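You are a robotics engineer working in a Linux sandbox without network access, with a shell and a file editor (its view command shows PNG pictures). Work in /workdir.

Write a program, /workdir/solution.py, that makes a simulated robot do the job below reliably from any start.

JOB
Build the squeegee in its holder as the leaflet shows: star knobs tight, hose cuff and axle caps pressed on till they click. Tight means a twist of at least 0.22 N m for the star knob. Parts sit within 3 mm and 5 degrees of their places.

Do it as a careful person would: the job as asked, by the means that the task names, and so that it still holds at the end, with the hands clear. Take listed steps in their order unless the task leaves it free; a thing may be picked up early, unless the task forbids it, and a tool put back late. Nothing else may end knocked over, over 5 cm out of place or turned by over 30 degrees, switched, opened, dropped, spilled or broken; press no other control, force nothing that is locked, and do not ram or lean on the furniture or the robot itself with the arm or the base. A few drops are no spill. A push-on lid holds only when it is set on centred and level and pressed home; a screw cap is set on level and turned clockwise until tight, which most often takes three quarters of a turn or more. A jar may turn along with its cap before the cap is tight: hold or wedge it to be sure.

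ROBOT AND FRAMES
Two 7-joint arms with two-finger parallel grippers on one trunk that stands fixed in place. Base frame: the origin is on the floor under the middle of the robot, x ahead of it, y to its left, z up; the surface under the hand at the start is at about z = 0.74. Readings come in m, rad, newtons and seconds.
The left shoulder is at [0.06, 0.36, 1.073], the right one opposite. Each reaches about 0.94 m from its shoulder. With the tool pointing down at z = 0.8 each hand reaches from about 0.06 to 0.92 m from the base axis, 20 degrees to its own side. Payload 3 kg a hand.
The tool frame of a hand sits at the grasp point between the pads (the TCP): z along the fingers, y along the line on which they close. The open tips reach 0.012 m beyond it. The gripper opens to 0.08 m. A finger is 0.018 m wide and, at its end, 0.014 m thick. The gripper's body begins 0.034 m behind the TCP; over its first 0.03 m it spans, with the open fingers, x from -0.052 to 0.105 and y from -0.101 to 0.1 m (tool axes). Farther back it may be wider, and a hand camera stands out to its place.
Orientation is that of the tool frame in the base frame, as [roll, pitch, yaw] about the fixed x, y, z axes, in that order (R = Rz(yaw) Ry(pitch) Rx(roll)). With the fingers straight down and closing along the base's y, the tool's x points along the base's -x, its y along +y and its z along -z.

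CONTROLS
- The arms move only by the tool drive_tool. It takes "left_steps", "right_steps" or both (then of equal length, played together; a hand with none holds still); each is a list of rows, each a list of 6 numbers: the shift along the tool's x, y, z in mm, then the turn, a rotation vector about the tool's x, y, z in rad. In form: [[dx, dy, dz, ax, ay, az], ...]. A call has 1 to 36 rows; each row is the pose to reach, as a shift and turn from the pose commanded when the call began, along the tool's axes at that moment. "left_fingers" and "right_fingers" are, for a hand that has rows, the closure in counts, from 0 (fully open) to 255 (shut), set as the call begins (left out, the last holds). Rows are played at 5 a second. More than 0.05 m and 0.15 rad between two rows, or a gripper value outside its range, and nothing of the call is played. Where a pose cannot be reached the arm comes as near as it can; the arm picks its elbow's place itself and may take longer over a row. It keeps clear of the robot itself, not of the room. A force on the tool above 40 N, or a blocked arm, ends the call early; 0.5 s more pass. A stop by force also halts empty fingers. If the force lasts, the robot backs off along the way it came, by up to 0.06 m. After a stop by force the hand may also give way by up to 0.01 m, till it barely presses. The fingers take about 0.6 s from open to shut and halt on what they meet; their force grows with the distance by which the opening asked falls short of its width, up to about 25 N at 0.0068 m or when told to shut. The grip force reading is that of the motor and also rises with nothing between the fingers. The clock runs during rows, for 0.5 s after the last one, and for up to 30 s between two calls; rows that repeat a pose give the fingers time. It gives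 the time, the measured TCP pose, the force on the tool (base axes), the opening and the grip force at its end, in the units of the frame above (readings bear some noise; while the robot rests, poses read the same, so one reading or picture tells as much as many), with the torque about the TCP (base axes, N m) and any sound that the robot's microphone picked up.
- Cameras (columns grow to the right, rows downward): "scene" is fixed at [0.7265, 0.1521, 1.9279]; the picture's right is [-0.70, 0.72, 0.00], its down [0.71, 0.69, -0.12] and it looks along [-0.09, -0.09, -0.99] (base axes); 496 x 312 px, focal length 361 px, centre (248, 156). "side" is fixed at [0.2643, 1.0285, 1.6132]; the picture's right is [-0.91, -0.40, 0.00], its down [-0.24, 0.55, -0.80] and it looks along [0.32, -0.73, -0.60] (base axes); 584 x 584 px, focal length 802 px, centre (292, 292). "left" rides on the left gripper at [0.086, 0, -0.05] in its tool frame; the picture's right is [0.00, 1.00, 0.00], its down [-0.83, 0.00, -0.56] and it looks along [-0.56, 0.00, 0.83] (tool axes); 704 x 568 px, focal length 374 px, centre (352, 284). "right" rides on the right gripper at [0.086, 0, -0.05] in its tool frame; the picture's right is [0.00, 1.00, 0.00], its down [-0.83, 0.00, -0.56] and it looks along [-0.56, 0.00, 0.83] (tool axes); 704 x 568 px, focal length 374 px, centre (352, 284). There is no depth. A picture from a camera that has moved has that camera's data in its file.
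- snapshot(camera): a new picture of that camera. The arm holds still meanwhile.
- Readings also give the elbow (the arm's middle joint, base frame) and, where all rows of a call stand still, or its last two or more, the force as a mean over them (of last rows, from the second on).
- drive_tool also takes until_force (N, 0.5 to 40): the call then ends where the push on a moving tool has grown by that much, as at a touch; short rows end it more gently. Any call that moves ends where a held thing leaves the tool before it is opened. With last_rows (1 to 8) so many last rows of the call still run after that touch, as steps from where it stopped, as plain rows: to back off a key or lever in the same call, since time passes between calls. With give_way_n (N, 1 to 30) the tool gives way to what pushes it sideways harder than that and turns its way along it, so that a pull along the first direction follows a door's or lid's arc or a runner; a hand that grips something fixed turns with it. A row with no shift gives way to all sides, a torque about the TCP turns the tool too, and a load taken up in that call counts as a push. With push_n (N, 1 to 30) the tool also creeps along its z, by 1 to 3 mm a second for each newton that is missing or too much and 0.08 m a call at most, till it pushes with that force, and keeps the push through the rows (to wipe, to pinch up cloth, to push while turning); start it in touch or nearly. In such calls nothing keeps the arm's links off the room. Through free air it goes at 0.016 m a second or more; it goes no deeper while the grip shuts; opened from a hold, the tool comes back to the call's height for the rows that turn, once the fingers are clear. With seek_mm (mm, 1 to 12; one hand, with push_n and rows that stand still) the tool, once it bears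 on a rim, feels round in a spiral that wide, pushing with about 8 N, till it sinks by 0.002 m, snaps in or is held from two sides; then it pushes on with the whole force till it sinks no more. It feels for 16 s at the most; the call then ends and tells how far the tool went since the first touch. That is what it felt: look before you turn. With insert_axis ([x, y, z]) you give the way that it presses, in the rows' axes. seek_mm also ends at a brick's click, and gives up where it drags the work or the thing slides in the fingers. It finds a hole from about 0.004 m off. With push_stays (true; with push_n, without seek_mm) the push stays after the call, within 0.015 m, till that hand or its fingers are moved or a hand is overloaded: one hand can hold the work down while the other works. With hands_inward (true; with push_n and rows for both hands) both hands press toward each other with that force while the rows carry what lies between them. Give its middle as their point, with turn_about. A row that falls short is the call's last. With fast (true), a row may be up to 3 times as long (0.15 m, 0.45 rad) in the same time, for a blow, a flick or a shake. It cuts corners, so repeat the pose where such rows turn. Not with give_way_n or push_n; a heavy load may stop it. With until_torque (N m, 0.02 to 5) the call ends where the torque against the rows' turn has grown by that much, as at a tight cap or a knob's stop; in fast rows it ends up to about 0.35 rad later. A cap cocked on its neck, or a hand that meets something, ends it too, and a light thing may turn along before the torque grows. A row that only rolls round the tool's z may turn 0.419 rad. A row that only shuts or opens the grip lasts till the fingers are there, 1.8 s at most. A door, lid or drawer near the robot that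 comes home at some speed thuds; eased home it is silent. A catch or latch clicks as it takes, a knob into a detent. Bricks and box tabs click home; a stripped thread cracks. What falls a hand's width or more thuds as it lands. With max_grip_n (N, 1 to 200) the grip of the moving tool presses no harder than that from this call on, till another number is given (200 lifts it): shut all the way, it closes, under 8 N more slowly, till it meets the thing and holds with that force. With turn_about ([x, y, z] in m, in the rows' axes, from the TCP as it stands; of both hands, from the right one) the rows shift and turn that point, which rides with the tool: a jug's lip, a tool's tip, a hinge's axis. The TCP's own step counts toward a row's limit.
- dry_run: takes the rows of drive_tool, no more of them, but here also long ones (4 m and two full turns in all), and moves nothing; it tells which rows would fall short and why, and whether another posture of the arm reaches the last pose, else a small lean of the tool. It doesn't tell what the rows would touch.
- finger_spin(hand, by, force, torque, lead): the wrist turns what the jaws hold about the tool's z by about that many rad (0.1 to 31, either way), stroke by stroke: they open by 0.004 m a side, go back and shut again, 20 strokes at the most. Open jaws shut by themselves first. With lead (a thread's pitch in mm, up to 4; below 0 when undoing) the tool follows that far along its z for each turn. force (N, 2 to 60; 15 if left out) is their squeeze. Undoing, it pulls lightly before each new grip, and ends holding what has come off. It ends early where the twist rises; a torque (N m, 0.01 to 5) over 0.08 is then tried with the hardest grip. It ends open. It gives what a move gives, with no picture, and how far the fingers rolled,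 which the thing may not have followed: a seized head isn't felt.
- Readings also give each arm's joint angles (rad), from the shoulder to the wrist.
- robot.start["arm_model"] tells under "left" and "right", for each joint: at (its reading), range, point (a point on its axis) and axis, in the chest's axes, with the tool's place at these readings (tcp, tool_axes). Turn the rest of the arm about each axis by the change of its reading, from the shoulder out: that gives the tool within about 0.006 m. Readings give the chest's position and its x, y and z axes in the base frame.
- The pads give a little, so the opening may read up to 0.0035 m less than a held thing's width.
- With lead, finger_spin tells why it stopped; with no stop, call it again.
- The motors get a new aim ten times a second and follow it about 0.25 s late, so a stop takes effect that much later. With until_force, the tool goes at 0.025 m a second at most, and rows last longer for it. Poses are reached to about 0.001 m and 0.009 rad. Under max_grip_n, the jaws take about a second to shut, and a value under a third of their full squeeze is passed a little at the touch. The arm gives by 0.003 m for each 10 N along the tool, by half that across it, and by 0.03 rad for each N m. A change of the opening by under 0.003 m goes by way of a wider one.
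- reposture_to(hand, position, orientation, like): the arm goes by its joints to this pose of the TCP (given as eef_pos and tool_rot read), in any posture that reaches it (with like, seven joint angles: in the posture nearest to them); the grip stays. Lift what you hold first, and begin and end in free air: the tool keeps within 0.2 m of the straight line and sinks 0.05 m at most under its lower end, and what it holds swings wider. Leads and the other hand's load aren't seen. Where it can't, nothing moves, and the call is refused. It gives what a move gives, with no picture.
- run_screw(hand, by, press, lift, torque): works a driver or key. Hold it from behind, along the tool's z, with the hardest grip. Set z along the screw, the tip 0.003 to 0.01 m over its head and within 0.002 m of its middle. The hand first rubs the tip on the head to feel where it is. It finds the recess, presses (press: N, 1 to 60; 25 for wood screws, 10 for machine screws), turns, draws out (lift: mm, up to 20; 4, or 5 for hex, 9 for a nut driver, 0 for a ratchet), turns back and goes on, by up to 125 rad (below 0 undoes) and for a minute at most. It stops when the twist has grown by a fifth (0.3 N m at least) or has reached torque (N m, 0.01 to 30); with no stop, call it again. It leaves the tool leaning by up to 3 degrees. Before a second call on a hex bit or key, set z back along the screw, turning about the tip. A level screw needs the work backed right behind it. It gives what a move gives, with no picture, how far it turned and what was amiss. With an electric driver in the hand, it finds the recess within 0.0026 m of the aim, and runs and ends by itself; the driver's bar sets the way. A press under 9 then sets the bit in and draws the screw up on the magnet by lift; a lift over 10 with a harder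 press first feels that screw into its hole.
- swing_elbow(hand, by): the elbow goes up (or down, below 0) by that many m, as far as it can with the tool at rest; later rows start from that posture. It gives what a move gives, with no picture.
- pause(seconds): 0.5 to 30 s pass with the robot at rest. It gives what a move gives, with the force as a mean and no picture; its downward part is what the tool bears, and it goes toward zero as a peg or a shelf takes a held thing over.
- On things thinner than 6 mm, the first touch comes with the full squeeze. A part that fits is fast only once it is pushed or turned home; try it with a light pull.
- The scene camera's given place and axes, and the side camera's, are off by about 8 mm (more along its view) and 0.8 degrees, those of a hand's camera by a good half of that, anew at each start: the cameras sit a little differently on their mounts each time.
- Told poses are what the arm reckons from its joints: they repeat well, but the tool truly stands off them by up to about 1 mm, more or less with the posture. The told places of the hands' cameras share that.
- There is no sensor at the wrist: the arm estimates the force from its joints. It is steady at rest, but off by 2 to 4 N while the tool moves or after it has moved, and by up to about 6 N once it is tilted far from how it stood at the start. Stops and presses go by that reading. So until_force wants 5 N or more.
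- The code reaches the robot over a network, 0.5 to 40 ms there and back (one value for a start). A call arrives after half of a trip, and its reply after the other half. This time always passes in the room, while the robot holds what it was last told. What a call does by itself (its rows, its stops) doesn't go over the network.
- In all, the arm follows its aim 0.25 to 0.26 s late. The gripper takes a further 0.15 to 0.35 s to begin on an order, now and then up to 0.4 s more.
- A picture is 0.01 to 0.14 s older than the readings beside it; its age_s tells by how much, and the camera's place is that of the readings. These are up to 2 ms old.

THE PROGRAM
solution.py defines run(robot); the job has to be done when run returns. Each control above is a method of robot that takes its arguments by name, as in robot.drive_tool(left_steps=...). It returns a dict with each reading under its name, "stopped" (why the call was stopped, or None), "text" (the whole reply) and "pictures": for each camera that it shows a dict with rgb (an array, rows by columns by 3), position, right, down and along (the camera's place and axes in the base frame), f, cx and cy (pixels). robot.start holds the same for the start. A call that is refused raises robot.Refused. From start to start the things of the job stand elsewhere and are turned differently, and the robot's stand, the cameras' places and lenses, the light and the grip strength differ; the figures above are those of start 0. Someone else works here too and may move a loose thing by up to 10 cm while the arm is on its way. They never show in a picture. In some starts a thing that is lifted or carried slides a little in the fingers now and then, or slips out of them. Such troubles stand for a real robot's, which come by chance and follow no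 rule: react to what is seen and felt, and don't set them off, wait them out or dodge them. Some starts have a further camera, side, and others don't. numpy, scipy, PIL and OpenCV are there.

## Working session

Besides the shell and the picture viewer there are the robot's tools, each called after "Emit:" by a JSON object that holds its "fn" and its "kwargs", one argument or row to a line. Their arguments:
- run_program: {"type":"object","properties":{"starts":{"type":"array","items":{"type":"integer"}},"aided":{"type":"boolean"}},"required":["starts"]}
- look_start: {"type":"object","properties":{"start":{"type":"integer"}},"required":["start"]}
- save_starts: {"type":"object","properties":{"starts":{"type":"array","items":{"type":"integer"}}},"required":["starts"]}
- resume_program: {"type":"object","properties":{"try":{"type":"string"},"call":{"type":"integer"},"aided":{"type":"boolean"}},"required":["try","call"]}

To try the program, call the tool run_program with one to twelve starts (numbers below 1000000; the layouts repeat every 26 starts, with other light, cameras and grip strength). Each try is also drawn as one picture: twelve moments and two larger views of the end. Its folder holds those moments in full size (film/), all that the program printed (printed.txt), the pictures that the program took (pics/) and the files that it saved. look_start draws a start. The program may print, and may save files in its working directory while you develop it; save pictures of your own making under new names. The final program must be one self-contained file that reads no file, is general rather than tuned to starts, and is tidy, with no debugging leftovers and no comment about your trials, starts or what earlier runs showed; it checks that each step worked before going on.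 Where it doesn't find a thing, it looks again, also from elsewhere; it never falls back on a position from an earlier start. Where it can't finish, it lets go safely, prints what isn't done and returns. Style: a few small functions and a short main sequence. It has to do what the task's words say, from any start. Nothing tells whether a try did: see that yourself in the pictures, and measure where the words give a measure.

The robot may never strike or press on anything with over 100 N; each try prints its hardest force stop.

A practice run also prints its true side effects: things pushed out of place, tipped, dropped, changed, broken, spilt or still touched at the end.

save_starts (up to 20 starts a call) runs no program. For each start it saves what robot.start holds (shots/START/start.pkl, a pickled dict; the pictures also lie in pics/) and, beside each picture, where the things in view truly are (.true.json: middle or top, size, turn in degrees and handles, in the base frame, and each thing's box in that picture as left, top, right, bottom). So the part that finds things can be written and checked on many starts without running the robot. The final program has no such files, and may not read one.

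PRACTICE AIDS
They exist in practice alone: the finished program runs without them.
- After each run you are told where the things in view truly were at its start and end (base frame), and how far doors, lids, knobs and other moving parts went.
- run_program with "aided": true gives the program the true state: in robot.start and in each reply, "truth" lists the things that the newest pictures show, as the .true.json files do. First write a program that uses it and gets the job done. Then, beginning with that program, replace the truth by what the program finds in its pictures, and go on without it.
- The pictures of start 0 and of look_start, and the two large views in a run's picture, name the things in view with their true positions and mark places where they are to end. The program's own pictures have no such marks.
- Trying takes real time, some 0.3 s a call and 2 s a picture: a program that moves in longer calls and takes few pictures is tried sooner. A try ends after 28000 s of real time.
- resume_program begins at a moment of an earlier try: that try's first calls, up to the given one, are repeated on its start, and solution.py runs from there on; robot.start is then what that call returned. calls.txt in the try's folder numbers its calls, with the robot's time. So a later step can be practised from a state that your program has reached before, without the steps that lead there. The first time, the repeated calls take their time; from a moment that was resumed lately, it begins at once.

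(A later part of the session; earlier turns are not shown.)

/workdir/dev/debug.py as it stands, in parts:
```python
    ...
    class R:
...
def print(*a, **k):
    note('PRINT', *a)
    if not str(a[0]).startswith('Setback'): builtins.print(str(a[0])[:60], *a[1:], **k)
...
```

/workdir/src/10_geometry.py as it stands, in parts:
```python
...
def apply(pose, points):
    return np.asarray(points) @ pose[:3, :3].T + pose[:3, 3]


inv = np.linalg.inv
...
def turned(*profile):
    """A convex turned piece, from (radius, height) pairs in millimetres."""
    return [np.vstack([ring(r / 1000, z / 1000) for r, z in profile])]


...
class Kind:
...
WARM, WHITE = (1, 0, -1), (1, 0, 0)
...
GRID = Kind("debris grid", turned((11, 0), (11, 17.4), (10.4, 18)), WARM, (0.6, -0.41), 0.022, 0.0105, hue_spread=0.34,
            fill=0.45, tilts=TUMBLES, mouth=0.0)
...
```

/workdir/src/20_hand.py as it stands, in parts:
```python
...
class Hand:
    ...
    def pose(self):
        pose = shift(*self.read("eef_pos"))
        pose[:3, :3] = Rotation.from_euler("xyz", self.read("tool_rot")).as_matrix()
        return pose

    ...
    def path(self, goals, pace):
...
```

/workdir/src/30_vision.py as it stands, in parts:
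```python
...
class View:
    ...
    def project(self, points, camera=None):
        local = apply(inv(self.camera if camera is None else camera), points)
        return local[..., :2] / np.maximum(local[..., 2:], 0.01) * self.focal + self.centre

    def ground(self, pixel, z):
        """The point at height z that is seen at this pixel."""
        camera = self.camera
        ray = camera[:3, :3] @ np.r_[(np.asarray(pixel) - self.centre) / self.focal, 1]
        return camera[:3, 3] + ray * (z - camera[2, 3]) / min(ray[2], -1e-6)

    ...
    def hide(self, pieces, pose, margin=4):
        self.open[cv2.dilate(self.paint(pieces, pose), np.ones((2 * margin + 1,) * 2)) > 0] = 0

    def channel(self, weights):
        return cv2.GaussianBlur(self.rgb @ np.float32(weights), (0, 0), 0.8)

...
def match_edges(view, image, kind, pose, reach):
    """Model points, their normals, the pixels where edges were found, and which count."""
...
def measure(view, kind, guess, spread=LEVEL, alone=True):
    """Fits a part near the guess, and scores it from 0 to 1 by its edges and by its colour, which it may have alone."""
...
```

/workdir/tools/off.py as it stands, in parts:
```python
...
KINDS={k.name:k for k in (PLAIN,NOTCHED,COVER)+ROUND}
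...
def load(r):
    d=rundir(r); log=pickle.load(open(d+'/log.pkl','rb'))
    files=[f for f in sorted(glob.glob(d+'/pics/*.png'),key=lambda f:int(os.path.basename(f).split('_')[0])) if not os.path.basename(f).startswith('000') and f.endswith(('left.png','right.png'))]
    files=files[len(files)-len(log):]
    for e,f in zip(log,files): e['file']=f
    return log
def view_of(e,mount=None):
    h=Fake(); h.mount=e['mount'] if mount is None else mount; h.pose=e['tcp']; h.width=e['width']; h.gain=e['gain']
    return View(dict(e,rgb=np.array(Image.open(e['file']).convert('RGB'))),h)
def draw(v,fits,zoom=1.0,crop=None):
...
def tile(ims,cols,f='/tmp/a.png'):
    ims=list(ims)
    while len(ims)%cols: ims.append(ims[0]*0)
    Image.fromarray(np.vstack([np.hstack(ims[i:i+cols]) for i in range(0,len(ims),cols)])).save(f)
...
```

View /tmp/a.png

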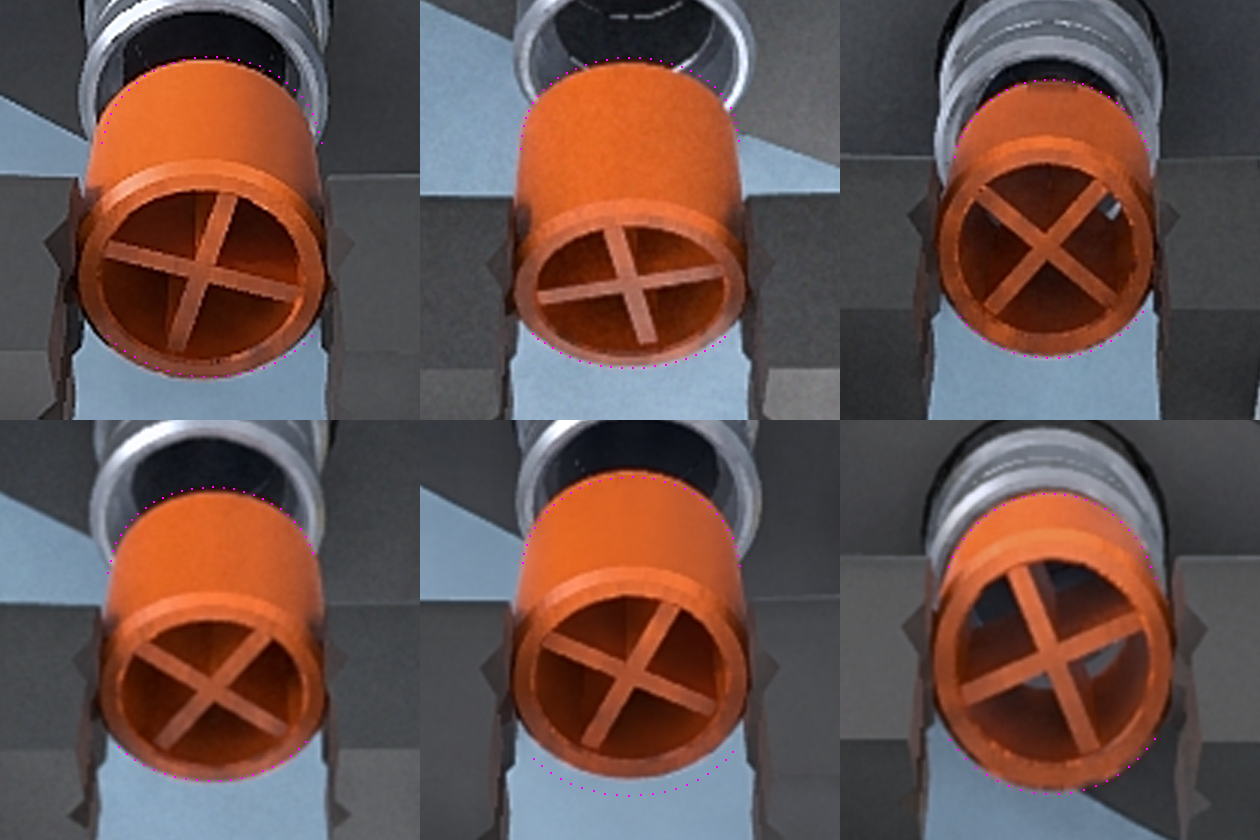

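```bash
cd /workdir && cat > /tmp/g.py <<'E'
import sys; sys.path.insert(0,'/workdir/tools')
from off import *
np.set_printoptions(precision=2)
for d in sorted(glob.glob('/workdir/runs/026_start*')):
    for e in load(d):
        if e['tag']!='bring': continue
        for n,p0,p1,s in e['fits']:
            if 'grid' in n:
                v=view_of(e); seen,due=(apply(p,[0,0,.009]) for p in (p1,p0)); g=v.ground(v.project(seen),due[2])
                print(d[-2:],'raw',(seen-due)*1000,'reproj',(g-due)*1000,'tilt0',p0[:2,2]*1000,'tilt1',p1[:2,2]*1000,'body',e['body'][:3,3]*1000,'mount',e['mount']*1000)
E
python3 /tmp/g.py
```

```text
10 raw [-0.69  0.47 -0.12] reproj [-0.61  0.51  0.  ] tilt0 [-2.05 -2.46] tilt1 [-1.42 -5.  ] body [805.15  49.31 791.6 ] mount [ 1.29  2.28  2.21  7.41  2.04 -2.56]
15 raw [-1.8  -0.88 -1.49] reproj [-0.31 -0.02  0.  ] tilt0 [-1.52 -3.38] tilt1 [ 0.37 -2.38] body [804.81 -49.01 790.62] mount [-0.06 -5.22 -3.39  2.39  6.14  1.74]
t5 raw [-0.18  0.22 -0.67] reproj [0.11 0.13 0.  ] tilt0 [ 2.19 -3.47] tilt1 [ 5.25 -4.09] body [805.69 148.79 791.58] mount [ 1.97  1.55 -9.33  5.91 -2.57 -5.1 ]
51 raw [-0.7  -0.74 -0.84] reproj [-0.13 -0.44  0.  ] tilt0 [-2.71  0.71] tilt1 [-1.12  1.79] body [806.21  -1.42 791.62] mount [ 2.83  7.13 -6.42  9.25 -4.3   5.28]
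54 raw [-0.83 -0.47 -2.97] reproj [1.11 0.65 0.  ] tilt0 [-4.42 -0.36] tilt1 [-0.5   2.02] body [805.37  49.76 792.03] mount [ 0.8  -1.68  0.12  1.11  6.31  5.26]
59 raw [ 0.16 -0.03 -0.29] reproj [0.23 0.02 0.  ] tilt0 [ 2.94 -1.14] tilt1 [ 4.88 -2.52] body [806.02  -0.09 792.27] mount [-1.71 -0.31  1.86  5.04  0.2  -3.57]
60 raw [-1.59 -0.69  0.38] reproj [-1.96 -0.87  0.  ] tilt0 [-7.07 -1.73] tilt1 [-6.16 -1.74] body [804.85 -49.4  791.93] mount [ 4.3   0.22 -0.48 -0.81  1.46 -2.46]
63 raw [-1.29 -0.47 -0.34] reproj [-1.07 -0.35  0.  ] tilt0 [0. 0.] tilt1 [3.04 0.85] body [805.9   49.13 791.74] mount [-0.66 -0.77  1.86  4.48  1.77  5.81]
66 raw [-0.9  -1.23 -0.94] reproj [-0.28 -0.86  0.  ] tilt0 [-4.11  1.16] tilt1 [0.01 3.86] body [806.16  49.49 791.43] mount [-1.21 -2.6  -2.89 -3.59 -4.01  3.95]
66 raw [-0.45 -1.23 -0.73] reproj [ 0.03 -0.95  0.  ] tilt0 [-4.42 -0.29] tilt1 [-3.27  2.12] body [806.16  49.49 791.43] mount [-1.21 -2.6  -2.89 -3.59 -4.01  3.95]
66 raw [-0.34 -0.9  -1.08] reproj [ 0.36 -0.47  0.  ] tilt0 [-1.91  3.31] tilt1 [-0.96  4.13] body [806.16  49.49 791.43] mount [-1.21 -2.6  -2.89 -3.59 -4.01  3.95]
66 raw [-0.94 -0.89 -1.11] reproj [-0.22 -0.46  0.  ] tilt0 [ 0. -0.] tilt1 [2.63 2.01] body [806.16  49.49 791.43] mount [-1.21 -2.6  -2.89 -3.59 -4.01  3.95]
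66 raw [-0.91 -1.12 -0.91] reproj [-0.31 -0.76  0.  ] tilt0 [-5.14  4.97] tilt1 [-1.5   7.16] body [806.16  49.49 791.43] mount [-1.21 -2.6  -2.89 -3.59 -4.01  3.95]
66 raw [-0.41 -0.87 -1.26] reproj [ 0.4  -0.39  0.  ] tilt0 [-6.79  1.85] tilt1 [-5.5  2.6] body [806.16  49.49 791.43] mount [-1.21 -2.6  -2.89 -3.59 -4.01  3.95]
69 raw [-0.87  0.87 -0.77] reproj [-0.07  0.6   0.  ] tilt0 [-2.45 -1.4 ] tilt1 [ 0.54 -2.77] body [805.19 150.46 791.31] mount [ 4.46  0.6  -0.07  0.6  -2.37  0.14]
81 raw [-0.22  0.2  -0.09] reproj [-0.17  0.22  0.  ] tilt0 [2.16 4.28] tilt1 [3.53 3.83] body [805.48 100.31 791.92] mount [ 2.54 -3.38  1.58  1.69 -4.42  3.95]
84 raw [-1.86 -0.96 -1.73] reproj [-0.16 -0.03  0.  ] tilt0 [-0.62  3.09] tilt1 [-1.04  2.72] body [804.92 -50.23 790.26] mount [ 1.64 -2.54 -2.59 -0.98  1.36 -3.73]
```

```bash
cd /workdir && cat > /tmp/g.py <<'E'
import sys; sys.path.insert(0,'/workdir/tools')
from off import *
np.set_printoptions(precision=2)
NECK=Kind("neck", turned((15,18),(15,26),(13.5,27.5))+turned((13.5,26),(13.5,46),(12.6,47)), WHITE,(0,0),0.03,brightness=(60,400),hue_spread=.2,fill=.3)
KINDS['neck']=NECK; ims=[]
for d in sorted(glob.glob('/workdir/runs/026_start*')):
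    first=True
    for e in load(d):
        if e['tag']!='bring': continue
        for n,p0,p1,s in e['fits']:
            if 'grid' in n:
                v=view_of(e); v.hide(GRID.pieces,p1); P=measure(v,NECK,e['body'],(.002,.002,.0003,0,0,0),alone=False)
                print(d[-2:],(P.pose-e['body'])[:3,3]*1000,P.pose[:2,3]*1000,round(P.score,2))
                if first: ims.append(draw(v,[('neck',P.pose)],2.5,(*v.project(apply(P.pose,[0,0,.04])),330))); first=False
tile(ims,4)
E
python3 /tmp/g.py
```

```text
10 [-3.08 -0.65  0.1 ] [802.07  48.66] 0.54
15 [ 0.26 -0.81  0.01] [805.07 -49.82] 0.39
t5 [-1.71  1.52  0.05] [803.98 150.31] 0.45
51 [-3.32 -1.37  0.06] [802.9   -2.79] 0.49
54 [-2.5  -2.14  0.09] [802.87  47.62] 0.49
59 [-1.24 -1.3   0.03] [804.78  -1.39] 0.69
60 [ 0.36 -0.77  0.17] [805.21 -50.17] 0.71
63 [-0.1   0.82  0.08] [805.8   49.94] 0.54
66 [-0.31  0.29  0.06] [805.85  49.78] 0.46
66 [-3.26 -1.84  0.12] [802.9   47.65] 0.45
66 [-3.18 -1.84  0.08] [802.99  47.65] 0.51
66 [-3.45 -1.56  0.1 ] [802.71  47.93] 0.5
66 [-3.31 -1.91  0.11] [802.85  47.58] 0.45
66 [-3.31 -2.06  0.06] [802.85  47.43] 0.43
69 [ 0.41 -0.76  0.05] [805.61 149.7 ] 0.39
81 [-2.   -1.52  0.03] [803.48  98.79] 0.34
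84 [0.69 0.58 0.03] [805.61 -49.64] 0.48
```

View /tmp/a.png

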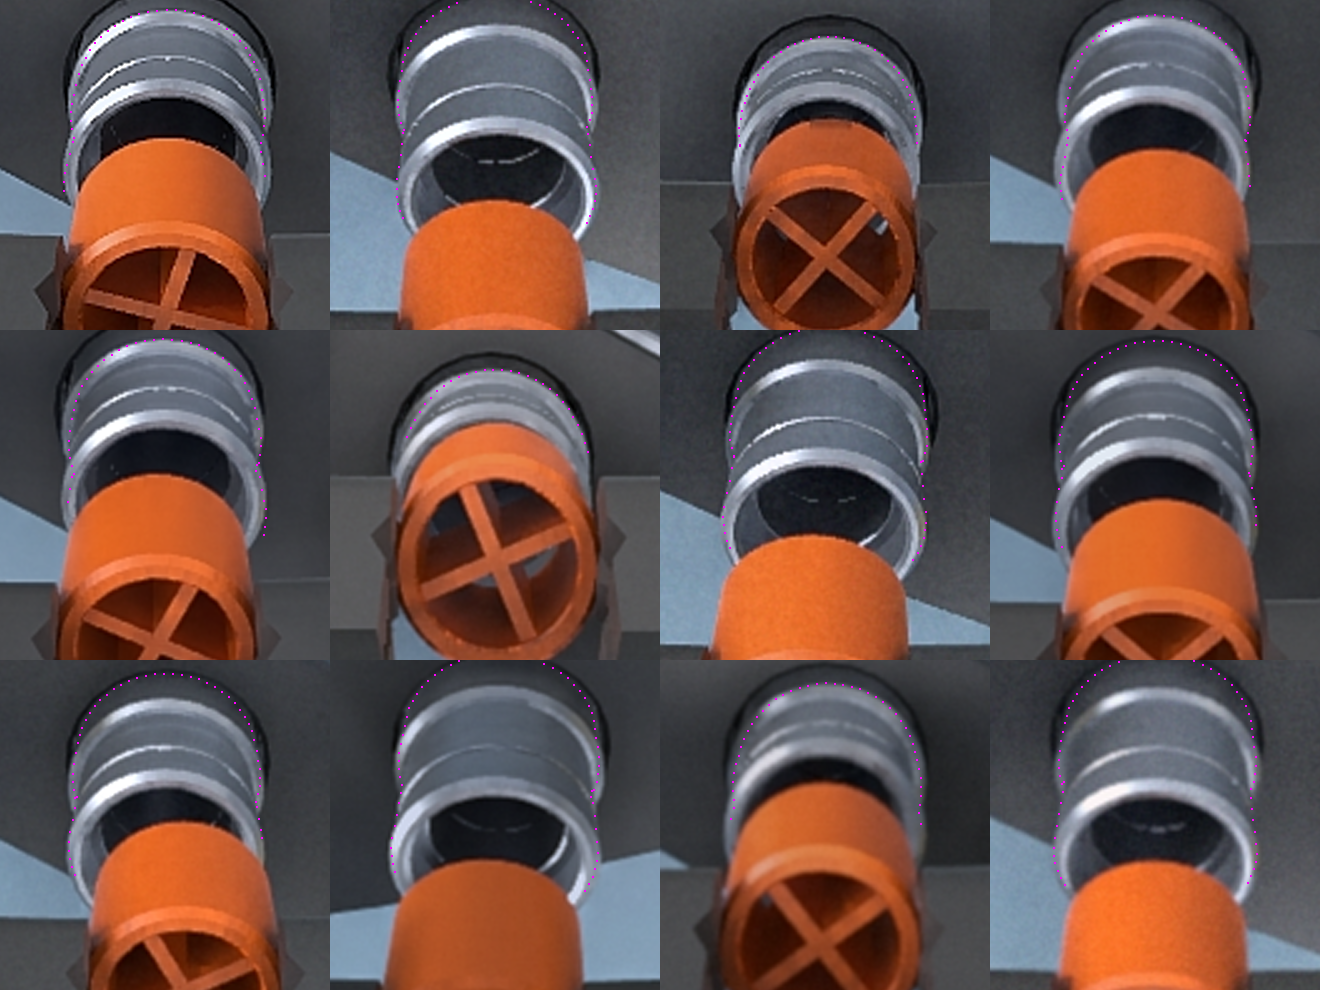

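```bash
cd /workdir && cat > /tmp/g.py <<'E'
import sys; sys.path.insert(0,'/workdir/tools')
from off import *
np.set_printoptions(precision=2)
NECK=Kind("neck", turned((13.6,45.8),(12.6,47)), WHITE,(0,0),0.03,brightness=(40,400),hue_spread=.25,fill=.2,rims=[(0,0,.0466,.0115)])
KINDS['neck']=NECK; ims=[]; R=[]
for d in sorted(glob.glob('/workdir/runs/026_start*')):
    first=True; L=load(d)
    for e in L:
        if e['tag']!='bring': continue
        for n,p0,p1,s in e['fits']:
            if 'grid' in n:
                v=view_of(e); v.hide(GRID.pieces,p1); P=measure(v,NECK,e['body'],(.002,.002,.0003,0,0,0),alone=False)
                seal=[p[:2,3]*1000 for e2 in L if e2['tag']=='bring' for n2,_,p,s in e2['fits'] if 'seal' in n2 and abs(p[2,3]-.81)<.003]
                print(d[-2:],(P.pose-e['body'])[:3,3]*1000,P.pose[:2,3]*1000,round(P.score,2),'seal',seal)
                pts,nor,found,clear=match_edges(v,v.channel(WHITE),NECK,P.pose,3); px=v.project(apply(P.pose,pts)); r=np.sum((found-px)*nor,1)*apply(inv(v.camera),apply(P.pose,pts))[:,2]/v.focal*1000
                a=np.degrees(np.arctan2(nor[:,0],nor[:,1])); inner=np.linalg.norm(pts[:,:2],axis=1)<.012
                R.append([[np.median(r[m]) if (m:=clear&(inner==i)&(abs((a-c+180)%360-180)<15)).any() else np.nan for c in range(-150,181,30)] for i in (0,1)])
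                if first: ims.append(draw(v,[('neck',P.pose)],2.5,(*v.project(apply(P.pose,[0,0,.04])),330))); first=False
print(np.nanmedian(R,0))
tile(ims,4)
E
python3 /tmp/g.py 2>/dev/null
```

```text
10 [-0.87  0.39  0.08] [804.28  49.7 ] 0.66 seal [array([804.38,  48.99])]
15 [-0.04 -1.28  0.03] [804.77 -50.29] 0.64 seal [array([804.94, -50.36])]
t5 [-0.61  0.98  0.02] [805.08 149.76] 0.83 seal [array([805.35, 149.92])]
51 [-1.21  0.36  0.08] [805.01  -1.06] 0.67 seal [array([804.55,   0.19])]
54 [-0.33 -0.46  0.13] [805.04  49.3 ] 0.88 seal [array([804.26,  49.59])]
59 [-0.17 -1.5   0.01] [805.85  -1.58] 0.23 seal [array([804.42,  -1.05])]
60 [-1.01 -1.37  0.15] [803.84 -50.77] 0.71 seal [array([803.42, -50.22])]
63 [-1.66  0.21  0.1 ] [804.24  49.34] 0.71 seal [array([803.63,  48.62])]
66 [-1.61 -0.35  0.05] [804.55  49.14] 0.67 seal [array([804.31,  49.72])]
66 [-1.19 -0.21  0.06] [804.97  49.28] 0.68 seal [array([804.31,  49.72])]
66 [-1.04 -0.09  0.11] [805.13  49.4 ] 0.79 seal [array([804.31,  49.72])]
66 [-1.3   0.03  0.14] [804.87  49.52] 0.79 seal [array([804.31,  49.72])]
66 [-1.1  -0.41  0.09] [805.07  49.08] 0.72 seal [array([804.31,  49.72])]
66 [-1.16 -0.25  0.06] [805.    49.24] 0.85 seal [array([804.31,  49.72])]
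69 [-0.88 -0.29  0.06] [804.31 150.18] 0.6 seal [array([804.09, 149.91])]
81 [-0.8  -0.6   0.03] [804.68  99.71] 0.52 seal [array([805.15,  99.29])]
84 [-0.35 -0.1   0.05] [804.57 -50.33] 0.6 seal [array([804.56, -50.41])]
[[ 0.02  0.04  0.07 -0.51   nan   nan   nan -0.23  0.29  0.16  0.06 -0.02]
 [  nan   nan -0.27  0.08  0.22  0.23 -0.18 -0.01 -0.17 -0.18   nan   nan]]
```

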